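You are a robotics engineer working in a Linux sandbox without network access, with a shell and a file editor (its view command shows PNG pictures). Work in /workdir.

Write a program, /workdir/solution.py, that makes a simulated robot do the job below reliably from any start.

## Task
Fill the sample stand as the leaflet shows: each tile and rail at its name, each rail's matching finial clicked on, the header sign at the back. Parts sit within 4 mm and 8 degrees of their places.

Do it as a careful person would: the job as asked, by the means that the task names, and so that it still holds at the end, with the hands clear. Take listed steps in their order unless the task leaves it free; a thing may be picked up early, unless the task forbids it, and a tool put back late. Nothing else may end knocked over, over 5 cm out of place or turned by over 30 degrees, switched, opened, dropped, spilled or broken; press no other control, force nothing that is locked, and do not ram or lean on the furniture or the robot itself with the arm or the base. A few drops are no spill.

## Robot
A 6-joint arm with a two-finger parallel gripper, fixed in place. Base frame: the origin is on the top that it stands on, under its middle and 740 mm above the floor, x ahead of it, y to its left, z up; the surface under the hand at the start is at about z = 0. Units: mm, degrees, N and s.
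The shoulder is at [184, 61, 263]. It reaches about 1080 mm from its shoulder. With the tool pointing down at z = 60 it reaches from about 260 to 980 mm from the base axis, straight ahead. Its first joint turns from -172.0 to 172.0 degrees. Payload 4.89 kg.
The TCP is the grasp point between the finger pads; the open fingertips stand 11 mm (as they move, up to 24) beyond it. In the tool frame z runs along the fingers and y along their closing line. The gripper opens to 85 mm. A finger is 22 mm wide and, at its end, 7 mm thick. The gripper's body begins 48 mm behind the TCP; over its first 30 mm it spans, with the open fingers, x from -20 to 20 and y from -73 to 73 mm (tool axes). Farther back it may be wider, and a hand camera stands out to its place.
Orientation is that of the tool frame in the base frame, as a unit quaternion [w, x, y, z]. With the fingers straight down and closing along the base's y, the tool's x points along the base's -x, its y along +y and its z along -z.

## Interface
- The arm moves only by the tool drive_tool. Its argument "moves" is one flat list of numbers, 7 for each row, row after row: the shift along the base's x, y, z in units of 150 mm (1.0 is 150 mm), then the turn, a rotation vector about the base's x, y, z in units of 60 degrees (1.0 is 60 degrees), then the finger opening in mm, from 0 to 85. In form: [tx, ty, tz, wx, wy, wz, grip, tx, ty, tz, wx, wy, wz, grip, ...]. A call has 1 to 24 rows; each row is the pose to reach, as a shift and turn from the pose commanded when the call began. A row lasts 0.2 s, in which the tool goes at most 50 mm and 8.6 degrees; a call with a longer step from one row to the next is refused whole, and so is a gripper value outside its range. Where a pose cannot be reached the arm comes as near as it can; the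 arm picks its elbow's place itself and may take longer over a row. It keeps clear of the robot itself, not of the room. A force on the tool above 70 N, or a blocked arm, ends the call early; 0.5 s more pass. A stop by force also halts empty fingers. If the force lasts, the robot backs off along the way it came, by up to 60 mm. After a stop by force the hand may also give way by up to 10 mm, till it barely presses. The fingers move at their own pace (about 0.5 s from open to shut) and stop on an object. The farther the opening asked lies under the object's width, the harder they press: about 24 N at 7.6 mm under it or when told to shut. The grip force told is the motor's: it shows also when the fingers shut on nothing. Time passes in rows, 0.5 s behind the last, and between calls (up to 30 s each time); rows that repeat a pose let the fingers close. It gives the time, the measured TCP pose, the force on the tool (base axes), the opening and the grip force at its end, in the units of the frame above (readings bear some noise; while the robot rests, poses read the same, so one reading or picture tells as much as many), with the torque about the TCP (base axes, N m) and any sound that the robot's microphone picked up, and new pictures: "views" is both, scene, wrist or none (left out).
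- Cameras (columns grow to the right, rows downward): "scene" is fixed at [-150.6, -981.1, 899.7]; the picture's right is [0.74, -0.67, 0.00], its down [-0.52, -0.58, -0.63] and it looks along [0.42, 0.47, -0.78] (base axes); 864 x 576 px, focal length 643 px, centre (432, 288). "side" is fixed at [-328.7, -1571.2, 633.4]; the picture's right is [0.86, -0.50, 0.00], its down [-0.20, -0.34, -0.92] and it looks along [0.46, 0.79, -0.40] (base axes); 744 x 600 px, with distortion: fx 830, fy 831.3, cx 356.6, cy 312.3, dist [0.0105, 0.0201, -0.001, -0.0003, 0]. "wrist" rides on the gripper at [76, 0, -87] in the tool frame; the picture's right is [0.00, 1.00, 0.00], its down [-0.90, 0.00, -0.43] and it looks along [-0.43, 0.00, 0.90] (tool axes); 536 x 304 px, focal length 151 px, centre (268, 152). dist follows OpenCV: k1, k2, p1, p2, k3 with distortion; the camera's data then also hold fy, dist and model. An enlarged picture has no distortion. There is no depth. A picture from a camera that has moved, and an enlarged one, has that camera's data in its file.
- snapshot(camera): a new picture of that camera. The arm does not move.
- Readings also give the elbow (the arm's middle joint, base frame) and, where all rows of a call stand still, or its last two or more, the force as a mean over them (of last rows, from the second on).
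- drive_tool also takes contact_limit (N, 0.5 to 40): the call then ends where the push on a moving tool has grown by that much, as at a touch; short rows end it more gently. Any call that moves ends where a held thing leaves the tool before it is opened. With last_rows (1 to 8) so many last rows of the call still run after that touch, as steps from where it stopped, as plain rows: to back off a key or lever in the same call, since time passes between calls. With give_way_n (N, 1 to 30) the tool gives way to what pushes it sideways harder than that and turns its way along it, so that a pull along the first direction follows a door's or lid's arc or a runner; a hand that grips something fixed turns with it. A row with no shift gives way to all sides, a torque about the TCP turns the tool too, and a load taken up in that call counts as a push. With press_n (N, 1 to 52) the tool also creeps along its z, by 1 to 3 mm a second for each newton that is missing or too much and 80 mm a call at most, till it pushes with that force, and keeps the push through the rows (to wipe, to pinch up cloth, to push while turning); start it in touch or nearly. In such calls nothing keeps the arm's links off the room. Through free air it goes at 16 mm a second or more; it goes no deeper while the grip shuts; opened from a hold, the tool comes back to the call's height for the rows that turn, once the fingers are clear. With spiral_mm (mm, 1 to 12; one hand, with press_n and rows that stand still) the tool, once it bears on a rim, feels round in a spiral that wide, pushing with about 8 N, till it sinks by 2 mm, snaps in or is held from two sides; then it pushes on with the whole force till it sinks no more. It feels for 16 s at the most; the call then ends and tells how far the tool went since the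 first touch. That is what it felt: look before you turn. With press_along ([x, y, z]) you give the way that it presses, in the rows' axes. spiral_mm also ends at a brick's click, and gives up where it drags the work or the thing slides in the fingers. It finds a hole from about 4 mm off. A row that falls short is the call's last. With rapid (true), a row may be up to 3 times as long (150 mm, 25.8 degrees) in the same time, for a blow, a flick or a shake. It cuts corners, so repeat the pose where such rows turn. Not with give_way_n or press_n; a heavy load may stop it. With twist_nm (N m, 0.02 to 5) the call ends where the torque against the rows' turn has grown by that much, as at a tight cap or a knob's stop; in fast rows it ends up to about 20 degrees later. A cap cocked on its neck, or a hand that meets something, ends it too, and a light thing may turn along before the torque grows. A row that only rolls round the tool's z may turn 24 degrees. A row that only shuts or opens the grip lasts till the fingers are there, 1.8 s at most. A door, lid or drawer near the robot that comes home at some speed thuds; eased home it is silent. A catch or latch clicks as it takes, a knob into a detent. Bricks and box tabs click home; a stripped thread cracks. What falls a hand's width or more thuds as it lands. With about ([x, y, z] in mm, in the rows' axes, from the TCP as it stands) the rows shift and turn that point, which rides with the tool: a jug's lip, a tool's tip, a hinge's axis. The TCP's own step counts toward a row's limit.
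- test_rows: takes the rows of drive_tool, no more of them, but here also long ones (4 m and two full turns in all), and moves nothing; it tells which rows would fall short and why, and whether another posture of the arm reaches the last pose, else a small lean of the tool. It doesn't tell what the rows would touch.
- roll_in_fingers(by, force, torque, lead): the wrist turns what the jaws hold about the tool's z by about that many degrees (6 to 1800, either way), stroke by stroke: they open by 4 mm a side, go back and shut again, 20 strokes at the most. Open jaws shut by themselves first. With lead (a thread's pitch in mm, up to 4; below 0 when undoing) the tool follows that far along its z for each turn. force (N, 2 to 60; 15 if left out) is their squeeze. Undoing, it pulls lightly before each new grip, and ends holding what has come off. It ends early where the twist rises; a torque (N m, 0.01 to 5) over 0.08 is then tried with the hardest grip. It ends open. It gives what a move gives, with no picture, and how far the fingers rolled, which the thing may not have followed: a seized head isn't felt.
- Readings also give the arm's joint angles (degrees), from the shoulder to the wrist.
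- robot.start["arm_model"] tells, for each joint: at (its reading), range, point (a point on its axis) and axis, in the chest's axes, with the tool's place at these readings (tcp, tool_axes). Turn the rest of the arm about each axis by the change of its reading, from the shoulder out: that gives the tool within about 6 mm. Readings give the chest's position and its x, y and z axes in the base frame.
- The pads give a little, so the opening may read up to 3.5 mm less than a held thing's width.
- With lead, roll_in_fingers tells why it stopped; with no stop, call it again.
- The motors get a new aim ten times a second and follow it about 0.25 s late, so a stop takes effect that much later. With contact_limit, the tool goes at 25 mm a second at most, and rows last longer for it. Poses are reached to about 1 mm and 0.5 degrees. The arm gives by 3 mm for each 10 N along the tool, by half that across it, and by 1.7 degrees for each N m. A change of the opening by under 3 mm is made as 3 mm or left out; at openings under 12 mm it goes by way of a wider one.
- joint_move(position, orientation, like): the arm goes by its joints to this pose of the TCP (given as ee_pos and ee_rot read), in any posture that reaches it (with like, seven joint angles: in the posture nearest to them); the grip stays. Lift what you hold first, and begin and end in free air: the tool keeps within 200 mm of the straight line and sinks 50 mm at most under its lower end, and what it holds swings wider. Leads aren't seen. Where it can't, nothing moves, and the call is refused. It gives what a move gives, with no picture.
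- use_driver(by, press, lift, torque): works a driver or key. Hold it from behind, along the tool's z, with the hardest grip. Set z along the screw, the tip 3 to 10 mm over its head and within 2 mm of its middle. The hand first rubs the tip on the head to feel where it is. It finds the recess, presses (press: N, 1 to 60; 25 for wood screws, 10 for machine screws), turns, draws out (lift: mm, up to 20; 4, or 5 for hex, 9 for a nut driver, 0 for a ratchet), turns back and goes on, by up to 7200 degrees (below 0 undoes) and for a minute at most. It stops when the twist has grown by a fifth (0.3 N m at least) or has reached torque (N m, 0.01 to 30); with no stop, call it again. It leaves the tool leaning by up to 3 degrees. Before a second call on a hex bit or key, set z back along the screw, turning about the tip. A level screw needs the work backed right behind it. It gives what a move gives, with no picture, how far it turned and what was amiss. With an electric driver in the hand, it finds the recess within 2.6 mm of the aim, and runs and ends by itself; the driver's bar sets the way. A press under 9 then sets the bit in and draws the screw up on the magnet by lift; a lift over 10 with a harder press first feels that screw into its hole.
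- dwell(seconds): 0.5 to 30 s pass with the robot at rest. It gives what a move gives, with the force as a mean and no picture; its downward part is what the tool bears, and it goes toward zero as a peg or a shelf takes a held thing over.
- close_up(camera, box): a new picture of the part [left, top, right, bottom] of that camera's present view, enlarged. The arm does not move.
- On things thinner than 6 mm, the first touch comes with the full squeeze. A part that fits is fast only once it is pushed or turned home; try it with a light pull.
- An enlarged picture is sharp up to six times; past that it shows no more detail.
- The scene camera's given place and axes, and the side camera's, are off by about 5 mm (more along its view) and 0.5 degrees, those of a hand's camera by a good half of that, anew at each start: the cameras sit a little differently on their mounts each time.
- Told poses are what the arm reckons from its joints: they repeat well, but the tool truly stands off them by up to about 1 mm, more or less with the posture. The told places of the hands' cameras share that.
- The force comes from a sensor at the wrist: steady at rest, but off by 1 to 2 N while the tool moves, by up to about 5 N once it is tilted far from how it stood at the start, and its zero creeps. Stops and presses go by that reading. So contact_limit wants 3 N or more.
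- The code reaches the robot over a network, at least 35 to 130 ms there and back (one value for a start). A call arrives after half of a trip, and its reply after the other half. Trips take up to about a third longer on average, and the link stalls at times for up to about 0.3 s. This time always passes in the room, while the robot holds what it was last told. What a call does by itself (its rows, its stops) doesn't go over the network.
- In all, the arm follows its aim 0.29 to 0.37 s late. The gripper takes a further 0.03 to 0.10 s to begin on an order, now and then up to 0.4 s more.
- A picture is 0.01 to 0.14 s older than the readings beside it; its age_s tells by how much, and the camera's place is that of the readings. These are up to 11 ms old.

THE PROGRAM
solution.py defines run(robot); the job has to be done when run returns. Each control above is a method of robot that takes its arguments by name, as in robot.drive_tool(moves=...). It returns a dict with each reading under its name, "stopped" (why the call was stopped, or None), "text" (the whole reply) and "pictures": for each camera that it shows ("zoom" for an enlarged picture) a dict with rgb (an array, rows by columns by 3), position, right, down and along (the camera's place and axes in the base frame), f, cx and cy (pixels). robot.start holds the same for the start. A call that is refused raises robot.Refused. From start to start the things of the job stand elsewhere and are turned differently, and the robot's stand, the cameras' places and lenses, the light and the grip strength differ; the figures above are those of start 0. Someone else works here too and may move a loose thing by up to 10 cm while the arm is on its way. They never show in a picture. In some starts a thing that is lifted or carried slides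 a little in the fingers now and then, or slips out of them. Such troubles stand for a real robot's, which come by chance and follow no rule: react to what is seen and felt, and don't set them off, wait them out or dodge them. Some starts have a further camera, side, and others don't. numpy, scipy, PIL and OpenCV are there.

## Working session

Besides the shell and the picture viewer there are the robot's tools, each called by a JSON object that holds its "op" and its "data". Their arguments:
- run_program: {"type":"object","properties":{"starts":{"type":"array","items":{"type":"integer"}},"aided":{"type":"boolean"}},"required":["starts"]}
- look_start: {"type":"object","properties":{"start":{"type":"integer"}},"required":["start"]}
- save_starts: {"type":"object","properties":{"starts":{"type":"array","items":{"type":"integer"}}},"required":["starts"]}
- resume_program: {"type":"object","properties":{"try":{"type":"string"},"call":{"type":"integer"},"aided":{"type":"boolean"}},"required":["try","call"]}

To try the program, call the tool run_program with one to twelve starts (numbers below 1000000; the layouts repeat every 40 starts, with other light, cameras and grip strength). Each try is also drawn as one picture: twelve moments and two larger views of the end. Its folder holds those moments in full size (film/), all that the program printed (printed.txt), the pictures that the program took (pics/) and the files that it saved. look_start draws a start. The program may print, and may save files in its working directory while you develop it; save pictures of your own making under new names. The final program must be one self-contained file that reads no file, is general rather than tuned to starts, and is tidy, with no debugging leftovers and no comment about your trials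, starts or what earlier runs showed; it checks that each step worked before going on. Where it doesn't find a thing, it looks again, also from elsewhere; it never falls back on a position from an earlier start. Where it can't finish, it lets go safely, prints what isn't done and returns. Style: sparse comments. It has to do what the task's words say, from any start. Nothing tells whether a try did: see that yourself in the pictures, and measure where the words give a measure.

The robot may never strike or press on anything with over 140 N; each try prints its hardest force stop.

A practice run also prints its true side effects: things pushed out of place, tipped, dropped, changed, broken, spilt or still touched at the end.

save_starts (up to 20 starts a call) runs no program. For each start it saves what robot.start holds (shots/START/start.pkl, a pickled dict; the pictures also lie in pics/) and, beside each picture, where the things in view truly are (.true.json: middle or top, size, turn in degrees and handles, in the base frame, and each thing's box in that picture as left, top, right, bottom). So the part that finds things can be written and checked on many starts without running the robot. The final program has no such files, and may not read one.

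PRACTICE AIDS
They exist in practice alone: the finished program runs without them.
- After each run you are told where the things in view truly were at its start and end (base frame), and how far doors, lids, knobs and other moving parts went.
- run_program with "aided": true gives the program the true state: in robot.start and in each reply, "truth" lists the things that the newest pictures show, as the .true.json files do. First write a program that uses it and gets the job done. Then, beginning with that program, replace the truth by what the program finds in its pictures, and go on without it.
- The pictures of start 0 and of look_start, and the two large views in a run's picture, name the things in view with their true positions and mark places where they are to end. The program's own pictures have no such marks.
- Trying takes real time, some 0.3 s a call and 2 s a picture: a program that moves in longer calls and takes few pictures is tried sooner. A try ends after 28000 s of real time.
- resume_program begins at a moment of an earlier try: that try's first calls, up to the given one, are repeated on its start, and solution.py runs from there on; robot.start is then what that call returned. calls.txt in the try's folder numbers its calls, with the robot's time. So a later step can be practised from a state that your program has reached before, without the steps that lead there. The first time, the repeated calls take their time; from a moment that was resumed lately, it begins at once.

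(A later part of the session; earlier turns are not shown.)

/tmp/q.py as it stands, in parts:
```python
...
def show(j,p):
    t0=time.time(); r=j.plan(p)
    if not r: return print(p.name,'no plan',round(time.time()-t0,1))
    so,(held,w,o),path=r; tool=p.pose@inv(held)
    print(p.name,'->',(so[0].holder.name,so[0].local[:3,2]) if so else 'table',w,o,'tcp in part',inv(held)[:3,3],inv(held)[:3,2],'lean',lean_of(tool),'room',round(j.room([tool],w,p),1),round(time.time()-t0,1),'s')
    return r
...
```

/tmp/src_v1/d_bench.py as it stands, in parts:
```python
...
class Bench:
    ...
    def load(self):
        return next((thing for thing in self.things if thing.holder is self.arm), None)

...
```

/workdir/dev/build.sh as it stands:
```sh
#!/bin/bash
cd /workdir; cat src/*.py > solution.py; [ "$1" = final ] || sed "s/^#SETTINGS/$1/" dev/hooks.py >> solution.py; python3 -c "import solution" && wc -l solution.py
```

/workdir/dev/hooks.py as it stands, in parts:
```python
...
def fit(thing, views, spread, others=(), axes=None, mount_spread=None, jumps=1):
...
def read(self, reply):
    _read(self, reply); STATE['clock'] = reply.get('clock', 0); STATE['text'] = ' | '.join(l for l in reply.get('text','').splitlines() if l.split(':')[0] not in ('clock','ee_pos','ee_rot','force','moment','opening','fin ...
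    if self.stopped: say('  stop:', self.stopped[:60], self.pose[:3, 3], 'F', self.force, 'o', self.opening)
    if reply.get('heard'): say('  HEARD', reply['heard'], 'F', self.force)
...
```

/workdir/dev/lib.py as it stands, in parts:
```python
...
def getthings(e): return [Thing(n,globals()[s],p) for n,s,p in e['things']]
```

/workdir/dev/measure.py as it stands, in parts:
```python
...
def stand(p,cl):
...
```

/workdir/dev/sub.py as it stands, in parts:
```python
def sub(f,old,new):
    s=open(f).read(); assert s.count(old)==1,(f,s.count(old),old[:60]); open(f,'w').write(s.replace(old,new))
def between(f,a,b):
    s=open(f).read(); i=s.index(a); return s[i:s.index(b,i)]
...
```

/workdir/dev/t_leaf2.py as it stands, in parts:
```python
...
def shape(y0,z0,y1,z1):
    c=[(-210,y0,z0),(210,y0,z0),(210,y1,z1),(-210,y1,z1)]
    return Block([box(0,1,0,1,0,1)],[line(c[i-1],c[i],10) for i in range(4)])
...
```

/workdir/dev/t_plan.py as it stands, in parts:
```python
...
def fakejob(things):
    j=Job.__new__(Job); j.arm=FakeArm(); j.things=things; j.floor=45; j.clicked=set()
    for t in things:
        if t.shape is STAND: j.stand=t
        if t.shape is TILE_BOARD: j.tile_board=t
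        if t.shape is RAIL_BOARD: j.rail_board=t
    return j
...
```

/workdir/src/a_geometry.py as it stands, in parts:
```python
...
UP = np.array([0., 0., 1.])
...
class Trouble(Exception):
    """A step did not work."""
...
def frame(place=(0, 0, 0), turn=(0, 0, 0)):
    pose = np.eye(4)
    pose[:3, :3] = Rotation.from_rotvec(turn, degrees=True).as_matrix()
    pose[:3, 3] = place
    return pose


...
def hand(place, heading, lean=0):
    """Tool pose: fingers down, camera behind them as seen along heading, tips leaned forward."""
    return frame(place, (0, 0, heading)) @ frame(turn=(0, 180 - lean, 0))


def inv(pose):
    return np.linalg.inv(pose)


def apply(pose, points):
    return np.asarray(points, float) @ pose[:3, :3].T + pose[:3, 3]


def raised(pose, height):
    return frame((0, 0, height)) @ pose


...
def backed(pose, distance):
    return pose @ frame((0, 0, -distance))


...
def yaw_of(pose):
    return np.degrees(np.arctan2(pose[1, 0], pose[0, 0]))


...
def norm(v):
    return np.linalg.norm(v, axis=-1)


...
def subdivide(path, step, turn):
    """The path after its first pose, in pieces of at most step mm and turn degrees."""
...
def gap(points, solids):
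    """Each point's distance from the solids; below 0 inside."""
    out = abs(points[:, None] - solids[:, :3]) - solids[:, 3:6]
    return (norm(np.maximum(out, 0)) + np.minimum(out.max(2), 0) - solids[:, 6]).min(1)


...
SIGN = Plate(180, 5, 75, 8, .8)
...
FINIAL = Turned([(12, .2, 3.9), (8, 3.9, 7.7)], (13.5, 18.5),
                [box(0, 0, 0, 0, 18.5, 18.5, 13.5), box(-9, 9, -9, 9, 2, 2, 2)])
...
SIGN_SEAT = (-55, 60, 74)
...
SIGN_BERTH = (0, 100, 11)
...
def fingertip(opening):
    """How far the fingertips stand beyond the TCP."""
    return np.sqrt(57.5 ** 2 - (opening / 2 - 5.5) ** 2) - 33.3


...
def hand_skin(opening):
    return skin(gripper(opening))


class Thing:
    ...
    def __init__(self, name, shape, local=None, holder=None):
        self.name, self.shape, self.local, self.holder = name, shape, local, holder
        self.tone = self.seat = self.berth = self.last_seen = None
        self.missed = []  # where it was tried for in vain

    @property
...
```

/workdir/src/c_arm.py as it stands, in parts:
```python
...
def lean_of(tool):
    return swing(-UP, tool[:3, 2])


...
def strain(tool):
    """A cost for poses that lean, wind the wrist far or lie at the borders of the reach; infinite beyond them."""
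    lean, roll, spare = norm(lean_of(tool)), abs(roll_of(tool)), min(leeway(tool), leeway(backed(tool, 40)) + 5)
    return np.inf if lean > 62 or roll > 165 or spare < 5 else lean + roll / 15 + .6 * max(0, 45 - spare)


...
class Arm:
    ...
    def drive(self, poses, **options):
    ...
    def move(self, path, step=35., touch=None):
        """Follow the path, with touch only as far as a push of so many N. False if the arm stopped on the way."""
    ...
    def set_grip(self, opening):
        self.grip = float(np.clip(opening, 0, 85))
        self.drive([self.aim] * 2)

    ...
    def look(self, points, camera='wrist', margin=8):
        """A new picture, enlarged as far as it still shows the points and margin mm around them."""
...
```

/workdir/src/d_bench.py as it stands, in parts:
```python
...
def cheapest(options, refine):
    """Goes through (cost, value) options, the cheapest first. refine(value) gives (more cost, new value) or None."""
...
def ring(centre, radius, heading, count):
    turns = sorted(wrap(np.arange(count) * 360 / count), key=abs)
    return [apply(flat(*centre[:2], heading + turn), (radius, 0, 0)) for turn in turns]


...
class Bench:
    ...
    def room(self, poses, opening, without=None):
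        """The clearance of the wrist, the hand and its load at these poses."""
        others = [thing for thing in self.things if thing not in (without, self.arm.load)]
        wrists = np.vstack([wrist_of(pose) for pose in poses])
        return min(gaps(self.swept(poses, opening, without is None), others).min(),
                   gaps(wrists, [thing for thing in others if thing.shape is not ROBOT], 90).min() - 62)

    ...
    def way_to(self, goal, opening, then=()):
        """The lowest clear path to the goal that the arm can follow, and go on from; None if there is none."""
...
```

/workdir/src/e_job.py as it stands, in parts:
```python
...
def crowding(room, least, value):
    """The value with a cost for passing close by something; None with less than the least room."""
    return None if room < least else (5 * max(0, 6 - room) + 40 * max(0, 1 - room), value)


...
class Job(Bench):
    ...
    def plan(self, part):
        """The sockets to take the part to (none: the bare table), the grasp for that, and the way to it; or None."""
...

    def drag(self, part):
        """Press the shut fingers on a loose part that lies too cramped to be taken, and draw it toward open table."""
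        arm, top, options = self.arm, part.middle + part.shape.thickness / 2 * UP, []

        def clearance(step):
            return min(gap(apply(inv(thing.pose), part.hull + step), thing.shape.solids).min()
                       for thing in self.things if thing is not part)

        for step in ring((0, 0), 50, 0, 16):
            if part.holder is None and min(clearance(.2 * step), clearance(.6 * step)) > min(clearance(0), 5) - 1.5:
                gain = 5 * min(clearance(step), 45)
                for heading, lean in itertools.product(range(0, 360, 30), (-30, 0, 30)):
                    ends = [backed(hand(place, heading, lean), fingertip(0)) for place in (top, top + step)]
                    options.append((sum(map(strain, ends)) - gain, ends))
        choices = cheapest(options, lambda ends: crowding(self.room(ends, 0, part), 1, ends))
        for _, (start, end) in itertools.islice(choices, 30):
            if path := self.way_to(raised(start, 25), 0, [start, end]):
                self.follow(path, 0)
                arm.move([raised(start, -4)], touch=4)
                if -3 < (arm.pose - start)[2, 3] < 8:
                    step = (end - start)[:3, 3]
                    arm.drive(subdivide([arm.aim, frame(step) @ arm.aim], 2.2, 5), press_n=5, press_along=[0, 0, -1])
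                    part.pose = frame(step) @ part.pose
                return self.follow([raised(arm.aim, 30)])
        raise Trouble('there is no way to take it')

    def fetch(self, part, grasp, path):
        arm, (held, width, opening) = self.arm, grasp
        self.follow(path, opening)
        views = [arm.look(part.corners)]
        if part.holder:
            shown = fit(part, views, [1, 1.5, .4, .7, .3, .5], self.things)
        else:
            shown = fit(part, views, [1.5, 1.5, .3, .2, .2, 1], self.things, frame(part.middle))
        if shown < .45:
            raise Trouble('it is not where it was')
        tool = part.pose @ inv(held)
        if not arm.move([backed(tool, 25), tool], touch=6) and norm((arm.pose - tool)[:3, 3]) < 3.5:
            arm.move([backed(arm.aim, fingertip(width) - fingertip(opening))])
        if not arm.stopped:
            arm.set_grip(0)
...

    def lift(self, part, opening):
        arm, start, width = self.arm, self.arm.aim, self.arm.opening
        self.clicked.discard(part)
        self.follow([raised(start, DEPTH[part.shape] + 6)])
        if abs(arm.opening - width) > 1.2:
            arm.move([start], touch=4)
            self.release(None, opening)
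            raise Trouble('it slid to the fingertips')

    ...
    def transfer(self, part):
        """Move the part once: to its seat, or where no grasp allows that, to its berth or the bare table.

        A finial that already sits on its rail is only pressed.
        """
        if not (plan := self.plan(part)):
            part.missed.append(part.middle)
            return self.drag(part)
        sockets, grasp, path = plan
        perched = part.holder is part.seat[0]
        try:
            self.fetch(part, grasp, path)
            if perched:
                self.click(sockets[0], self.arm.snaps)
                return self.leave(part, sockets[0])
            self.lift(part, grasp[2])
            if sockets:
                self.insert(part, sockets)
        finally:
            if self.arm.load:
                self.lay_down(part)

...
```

View /tmp/o.png

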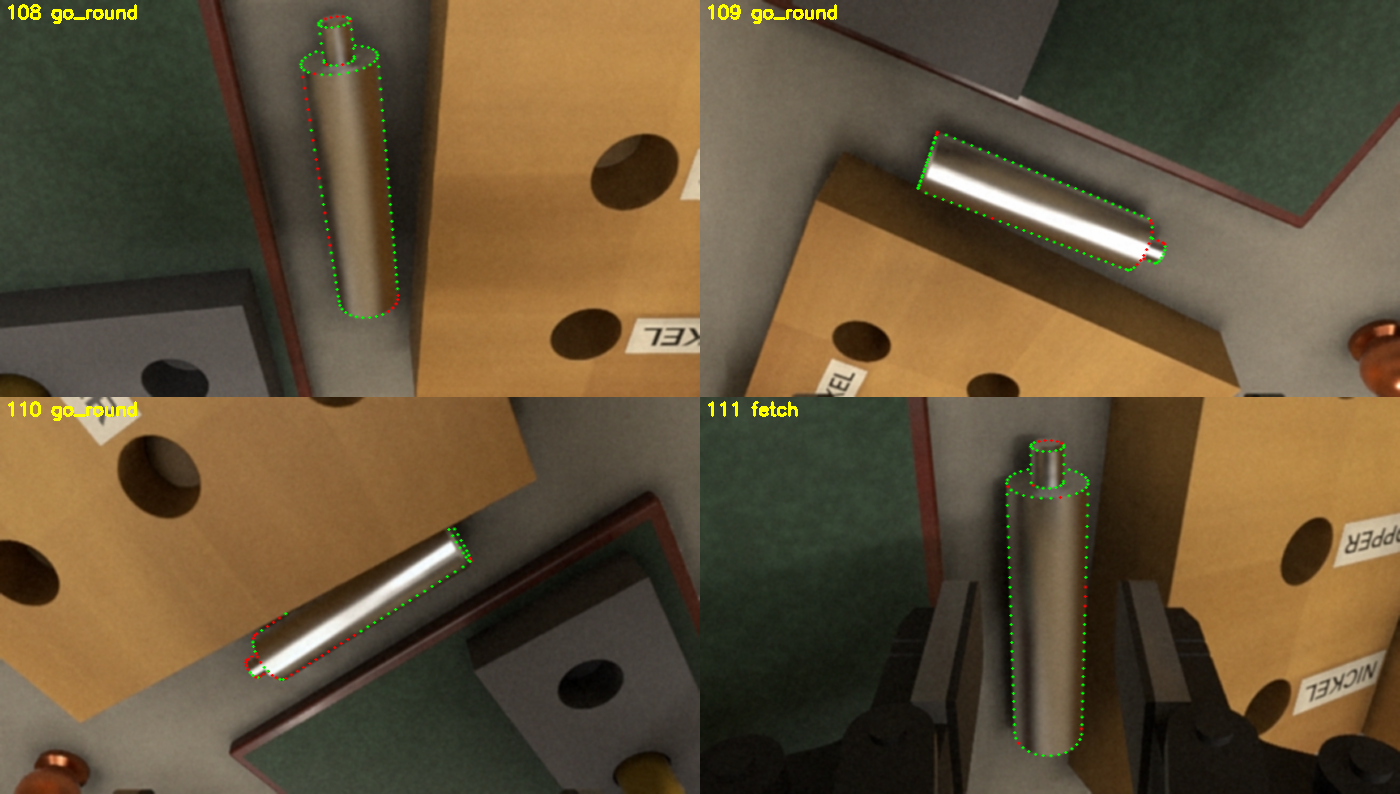

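```bash
cd /workdir; cat /tmp/q.py; cat dev/t_plan.py | head -50; cat dev/sub.py
```

```text
exec(open('/workdir/dev/t_plan.py').read().split("if __name__")[0])
def show(j,p):
    t0=time.time(); r=j.plan(p)
    if not r: return print(p.name,'no plan',round(time.time()-t0,1))
    so,(held,w,o),path=r; tool=p.pose@inv(held)
    print(p.name,'->',(so[0].holder.name,so[0].local[:3,2]) if so else 'table',w,o,'tcp in part',inv(held)[:3,3],inv(held)[:3,2],'lean',lean_of(tool),'room',round(j.room([tool],w,p),1),round(time.time()-t0,1),'s')
    return r
L=load('26:88'); th=getthings(L[45]); p=[Thing(n,SIGN,q) for n,s,q,m in L[45]['fits'] if s=='SIGN'][0]; th.append(p); j=fakejob(th)
p.seat=(j.stand,SIGN_SEAT); p.berth=(j.tile_board,SIGN_BERTH); p.attach(j.tile_board); print(p.local[:3,2],p.pose[:3,2])
for k in range(3):
    so,(held,w,o),path=show(j,p)
    s=next(j.placings(p,held,w,so)); p.holder,p.local=s.holder,s.local
    if s.holder is j.stand: break
L=load('26:84'); th=getthings(L[29]); j=fakejob(th); p=[t for t in th if t.shape is SIGN][0]; p.pose=L[29]['fits'][-1][2]
p.seat=(j.stand,SIGN_SEAT); p.berth=(j.tile_board,SIGN_BERTH); show(j,p)
def follow(path,o=None): j.arm.aim=j.arm.pose=path[-1]
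j.follow=follow; j.arm.move=lambda path,**k: follow([raised(path[-1],4)]); j.arm.drive=lambda ps,**k: (print(len(ps),ps[0][:3,3],ps[-1][:3,3],lean_of(ps[0])),follow(ps))
t0=time.time(); j.drag(p); print(p.middle,time.time()-t0)
p.pose=raised(flat(*p.middle[:2],180)@frame(turn=(-90,0,0))@frame(-SIGN.middle),2.5); print(p.pose[:3,2]); show(j,p)
exec(open('/workdir/dev/lib.py').read())
class FakeArm:
    load=None; opening=85; grip=85
    def __init__(s): s.aim=hand((450,-200,250),-90); s.lens=frame((76,0,-87))
    def reaches(s,*path): return strain(path[-1])<np.inf
    def shortfalls(s,path): return [i for i,p in enumerate(path) if leeway(p)<0]
def fakejob(things):
    j=Job.__new__(Job); j.arm=FakeArm(); j.things=things; j.floor=45; j.clicked=set()
    for t in things:
        if t.shape is STAND: j.stand=t
        if t.shape is TILE_BOARD: j.tile_board=t
        if t.shape is RAIL_BOARD: j.rail_board=t
    return j
if __name__=='__main__':
  L=load('10:54'); th=getthings(L[60]); j=fakejob(th); by={t.name:t for t in th}
  def show(p):
    t0=time.time()
    try:
        so,(held,w,o),path=j.plan(p); tool=p.pose@inv(held)
        print(p.name,'->',so[0].holder.name if so else 'table',w,o,'tcp in part',inv(held)[:3,3],inv(held)[:3,2],'lean',lean_of(tool),'room',round(j.room([tool],w,p),1),round(time.time()-t0,1),'s')
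    except Trouble as e: print(p.name,e,round(time.time()-t0,1),'s')
  def lying(p,x,y,yaw,tilt=90,z=None):
    p.holder=None; p.local=flat(x,y,yaw)@frame(turn=(tilt,0,0))@frame(-p.shape.middle); p.local=raised(p.local,-p.hull[:,2].min()+(z or 0))
  p=by['red tile']; p.seat=(j.stand,TILE_SEATS[4]); p.berth=(j.tile_board,TILE_BERTHS[0])
  for yaw in (0,90,180,270): lying(p,520,-100,yaw); show(p)
  lying(p,520,-180,0); show(p)
  p=by['header sign']; p.seat=(j.stand,SIGN_SEAT); p.berth=(j.tile_board,SIGN_BERTH)
  for yaw in (0,90): lying(p,620,-50,yaw); show(p)
  p.holder=j.tile_board; p.local=berths(p)[2].local; show(p)
  p.local=berths(p)[0].local; show(p)
  p=by['brass rail']; p.seat=(j.stand,RAIL_SEATS[2]); p.berth=(j.rail_board,RAIL_BERTHS[0])
  for yaw in (0,90,180,270): lying(p,420,-120,yaw); show(p)
  j.things.remove(p)
  p=Thing('copper finial',FINIAL); p.seat=(by['copper rail'],FINIAL_SEAT); j.things.append(p)
  p.local=frame((326.6,-287,8.7),(0,53,0)); show(p)
  p.local=frame((420,-120,0)); show(p)
  lying(p,420,-120,30,86); show(p)
  p.local=frame((900,200,0)); show(p)
def sub(f,old,new):
    s=open(f).read(); assert s.count(old)==1,(f,s.count(old),old[:60]); open(f,'w').write(s.replace(old,new))
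def between(f,a,b):
    s=open(f).read(); i=s.index(a); return s[i:s.index(b,i)]
A,B,C,D,J=['/workdir/src/'+n for n in ('a_geometry.py','b_vision.py','c_arm.py','d_bench.py','e_job.py')]
```

```bash
cd /workdir; cat > /tmp/q2.py <<'E'
exec(open('/tmp/q.py').read().split("L=load")[0])
L=load('30:98'); th=getthings(L[57]); j=fakejob(th); p=[t for t in th if t.shape is SIGN][0]; p.pose=L[57]['fits'][-1][2]
for t in th: print(t.name,t.middle,round(yaw_of(t.pose)))
p.seat=(j.stand,SIGN_SEAT); p.berth=(j.tile_board,SIGN_BERTH); show(j,p)
def follow(path,o=None): j.arm.aim=j.arm.pose=path[-1]
j.follow=follow; j.arm.move=lambda path,**k: follow([raised(path[-1],4)]); j.arm.drive=lambda ps,**k: (print(len(ps),ps[0][:3,3],ps[-1][:3,3],lean_of(ps[0])),follow(ps))
for k in range(4):
    t0=time.time()
    try: print(j.drag(p))
    except Trouble as e: print(e)
    print(p.middle,time.time()-t0)
    if show(j,p): break
E
python3 /tmp/q2.py
```

```text
robot [0. 0. 0.] 0
stand [ 522.71 -218.47    0.38] -178
wall [ 526.93 -219.88    0.  ] -180
tile board [ 819.91 -234.07   -0.7 ] 180
green tile [ 868.58 -159.49   46.1 ] 180
yellow tile [ 868.35 -219.78   46.29] 179
red tile [ 867.66 -280.05   46.51] 180
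cream tile [ 772.42 -158.85   46.18] 180
blue tile [ 772.   -219.02   46.29] 180
black tile [ 772.02 -279.     46.45] 180
rail board [ 234.75 -222.46   -0.19] -178
nickel rail [ 291.28 -271.1    50.81] -178
brass rail [ 235.89 -272.51   50.74] -178
copper rail [ 180.8  -273.86   50.72] -178
leaflet [ 222.37 -352.43    0.  ] -178
header sign [ 809.37 -499.05    3.21] 1
header sign no plan 8.0
there is no way to take it
[ 809.37 -499.05    3.21] 1.27958083152771
header sign no plan 8.4
there is no way to take it
[ 809.37 -499.05    3.21] 1.644977331161499
header sign no plan 7.6
there is no way to take it
[ 809.37 -499.05    3.21] 1.4928410053253174
header sign no plan 9.0
there is no way to take it
[ 809.37 -499.05    3.21] 1.6892409324645996
header sign no plan 8.4
```

```bash
cd /workdir; cat > /tmp/q3.py <<'E'
exec(open('/tmp/q2.py').read().split("def follow")[0].replace("; show(j,p)",""))
for dx in (0,-70):
  for lean in (0,-30,30,-45,45,-60,60):
    out=[]
    for heading in range(0,360,30):
        t=backed(hand(p.middle+[dx,20,2.5],heading,lean),fingertip(0))
        s=strain(t)
        if s<np.inf: out.append((heading,round(s),round(j.room([t],0,p)),bool(j.way_to(raised(t,25),0,[t]))))
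    print(dx,lean,out)
E
python3 /tmp/q3.py | tail -14
```

```text
0 0 [(0, 9, -6, False), (30, 11, -6, False), (60, 13, -6, False), (90, 15, -6, False), (120, 17, -6, False), (180, 15, -6, False), (210, 13, -6, False), (240, 11, -6, False), (270, 9, -6, False), (300, 7, -6, False), (330, 7, -6, False)]
0 -30 [(60, 45, 0, True), (90, 39, 0, True), (120, 41, 0, True), (180, 39, 0, False), (210, 37, -58, False), (240, 51, -114, False)]
0 30 [(0, 33, 0, False), (30, 35, -58, False), (60, 54, -114, False), (240, 45, 0, True), (270, 33, 0, True), (300, 31, 0, True), (330, 31, 0, True)]
0 -45 [(60, 66, -2, True), (90, 54, -2, True), (120, 56, -26, False), (180, 54, -35, False), (210, 52, -87, False)]
0 45 [(0, 48, -35, False), (30, 50, -87, False), (240, 66, -7, True), (270, 48, -13, True), (300, 46, -26, False), (330, 46, -14, True)]
0 -60 [(60, 89, -7, True), (90, 69, -57, False), (180, 70, -69, False), (210, 66, -107, False)]
0 60 [(0, 62, -69, False), (30, 66, -107, False), (240, 90, -24, False), (270, 63, -57, False), (300, 61, -72, False), (330, 61, -36, False)]
-70 0 [(0, 3, 3, True), (30, 5, 3, True), (60, 7, 0, False), (90, 9, -5, False), (120, 11, 0, False), (180, 9, 3, True), (210, 7, 3, True), (240, 5, 3, True), (270, 3, 3, True), (300, 1, 3, True), (330, 1, 3, True)]
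-70 -30 [(30, 50, 0, True), (60, 36, 0, True), (90, 39, 0, True), (120, 41, 0, True), (150, 41, -29, False), (180, 39, -56, False), (210, 36, -58, False), (240, 34, -114, False)]
-70 30 [(0, 33, -56, False), (30, 36, -58, False), (60, 38, -114, False), (210, 53, 0, True), (240, 36, 0, True), (270, 33, 0, True), (300, 31, 0, True), (330, 31, -29, False)]
-70 -45 [(60, 51, -2, True), (90, 54, -7, True), (180, 54, -96, False), (210, 51, -87, False), (240, 50, -165, False)]
-70 45 [(0, 48, -96, False), (30, 51, -87, False), (60, 55, -165, False), (240, 51, -6, True), (270, 48, -13, True), (300, 46, -27, False), (330, 46, -59, False)]
-70 -60 [(60, 66, -7, True), (90, 69, -40, False), (180, 69, -118, False), (210, 66, -107, False), (240, 85, -174, False)]
-70 60 [(0, 63, -118, False), (30, 66, -107, False), (60, 91, -174, False), (240, 66, -24, False), (270, 63, -40, False), (300, 61, -67, False), (330, 61, -83, False)]
```

```bash
cd /workdir; cp -r src /tmp/src_v8; cat > /tmp/e.py <<'E'
exec(open('/workdir/dev/sub.py').read())
sub(J, between(J, "    def drag(self, part):", "    def lift(self"), '''    def drag(self, part):
        """Press the shut fingers on a loose part that lies too cramped to be taken, and draw it toward open table."""
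        arm, top, options = self.arm, part.middle + part.shape.thickness / 2 * UP, []

        def clearance(step):
            return min(gap(apply(inv(thing.pose), part.hull + step), thing.shape.solids).min()
                       for thing in self.things if thing is not part)

        for step in ring((0, 0), 50, 0, 16):
            if part.holder is None and min(clearance(.2 * step), clearance(.6 * step)) > min(clearance(0), 5) - 1.5:
                gain = 5 * min(clearance(step), 45)
                for heading, lean in itertools.product(range(0, 360, 30), range(-45, 46, 15)):
                    start = hand(top, heading, lean) @ frame((11 * np.sign(lean), 0, -fingertip(0)))
                    options.append((strain(start) + strain(frame(step) @ start) - gain, [start, frame(step) @ start]))
        choices = cheapest(options, lambda ends: crowding(self.room(ends, 0, part), 1, ends))
        for _, (start, end) in itertools.islice(choices, 30):
            if path := self.way_to(raised(start, 25), 0, [start, end]):
                self.follow(path, 0)
                arm.move([raised(start, -4)], touch=4)
                if -3 < (arm.pose - start)[2, 3] < 8:
                    step = (end - start)[:3, 3]
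                    arm.drive(subdivide([arm.aim, frame(step) @ arm.aim], 2.2, 5), press_n=5, press_along=[0, 0, -1])
                    part.pose = frame(step) @ part.pose
                self.follow([raised(arm.aim, 30)])
                return True
        return False

    def fetch(self, part, grasp, path):
        arm, (held, width, opening) = self.arm, grasp
        self.follow(path, opening)
        views = [arm.look(part.corners)]
        if part.holder:
            shown = fit(part, views, [1, 1.5, .4, .7, .3, .5], self.things)
        else:
            shown = fit(part, views, [1.5, 1.5, .3, .2, .2, 1], self.things, frame(part.middle))
        if shown < .45:
            raise Trouble('it is not where it was')
        tool, stretch = part.pose @ inv(held), fingertip(width) - fingertip(opening)
        beyond = stretch + 3 if part.holder is None and width > 40 else 0  # feel for what a plate lies on
        if not arm.move([backed(tool, 25), backed(tool, -beyond)], touch=6) and (inv(tool) @ arm.pose)[2, 3] > -3.5:
            arm.move([backed(arm.aim, stretch)])
        if not arm.stopped:
            arm.set_grip(0)
        if arm.grip or not (FINIAL.width if part.shape is FINIAL else width) - 3.6 < arm.opening < width + 2:
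            part.missed += [part.middle] * bool(arm.opening < 1.5)
            part.fumbles += 1
            arm.set_grip(opening)
            arm.move([backed(arm.aim, 45)])
            raise Trouble('the fingers did not get hold of it')
        deeper = (inv(tool) @ arm.aim)[2, 3] if beyond else 0
        arm.load, part.holder, part.local, part.fumbles = part, arm, frame(-deeper * UP) @ held, 0

''')
sub(J, '''        if not (plan := self.plan(part)):
            part.missed.append(part.middle)
            return self.drag(part)
        sockets, grasp, path = plan
''', '''        if part.fumbles > 1 and self.drag(part):
            part.fumbles = 0
            return
        if not (plan := self.plan(part)):
            part.missed.append(part.middle)
            if self.drag(part):
                return
            raise Trouble('there is no way to take it')
        sockets, grasp, path = plan
''')
sub(A, "        self.missed = []  # where it was tried for in vain\n", "        self.missed, self.fumbles = [], 0  # where it was tried for in vain; failed grasps in a row\n")
E
python3 /tmp/e.py; dev/build.sh "DROPS = ['sign','sign','tile','rail']; PATIENCE = 3200"; cat > /tmp/q3.py <<'E'
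exec(open('/workdir/dev/lib.py').read())
for lean in (-30,30):
    t=hand((0,0,0),0,lean)@frame((11*np.sign(lean),0,-fingertip(0))); print(apply(t,hand_skin(0))[:,2].min())
E
python3 /tmp/q3.py; python3 /tmp/q2.py | tail -8
```

```text
2144 solution.py
-11.000000000000004
-10.999999999999996
[ 809.37 -499.05    3.21] 3.3108298778533936
header sign no plan 7.2
False
[ 809.37 -499.05    3.21] 3.5331356525421143
header sign no plan 7.9
False
[ 809.37 -499.05    3.21] 3.5019047260284424
header sign no plan 7.9
```

```bash
cd /workdir; sed -i 's/frame((11 \* np.sign(lean), 0, -fingertip(0)))/frame((-11 * np.sign(lean), 0, -fingertip(0)))/' src/e_job.py; dev/build.sh "DROPS = ['sign','sign','tile','rail']; PATIENCE = 3200"; python3 /tmp/q2.py | tail -8
```

```text
2144 solution.py
copper rail [ 180.8  -273.86   50.72] -178
leaflet [ 222.37 -352.43    0.  ] -178
header sign [ 809.37 -499.05    3.21] 1
header sign no plan 8.3
23 [ 814.74 -499.73   31.68] [ 848.56 -465.91   31.68] [ -7.5  -12.99   0.  ]
True
[ 844.72 -463.7     3.21] 1.236743450164795
header sign -> table 75 85 tcp in part [-12.    12.97  37.5 ] [ 0. -1. -0.] lean [ 0.66  0.26 -0.  ] room 1.2 4.4 s
```

```bash
cd /workdir; cat > /tmp/e.py <<'E'
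exec(open('/workdir/dev/sub.py').read())
sub(J, "                gain = 5 * min(clearance(step), 45)\n", "                gain = 5 * min(clearance(step), 45) - norm(top + step - self.stand.middle) / 2\n")
E
python3 /tmp/e.py; dev/build.sh "DROPS = ['sign','sign','tile','rail']; PATIENCE = 3200"; python3 /tmp/q2.py | tail -4
```

```text
2144 solution.py
23 [ 811.67 -499.73   31.68] [ 777.85 -465.91   31.68] [ -7.5  -12.99   0.  ]
True
[ 774.01 -463.7     3.21] 1.030705451965332
header sign -> table 75 85 tcp in part [-12.    12.97  37.5 ] [ 0. -1. -0.] lean [ 0.66  0.26 -0.  ] room 1.2 3.2 s
```

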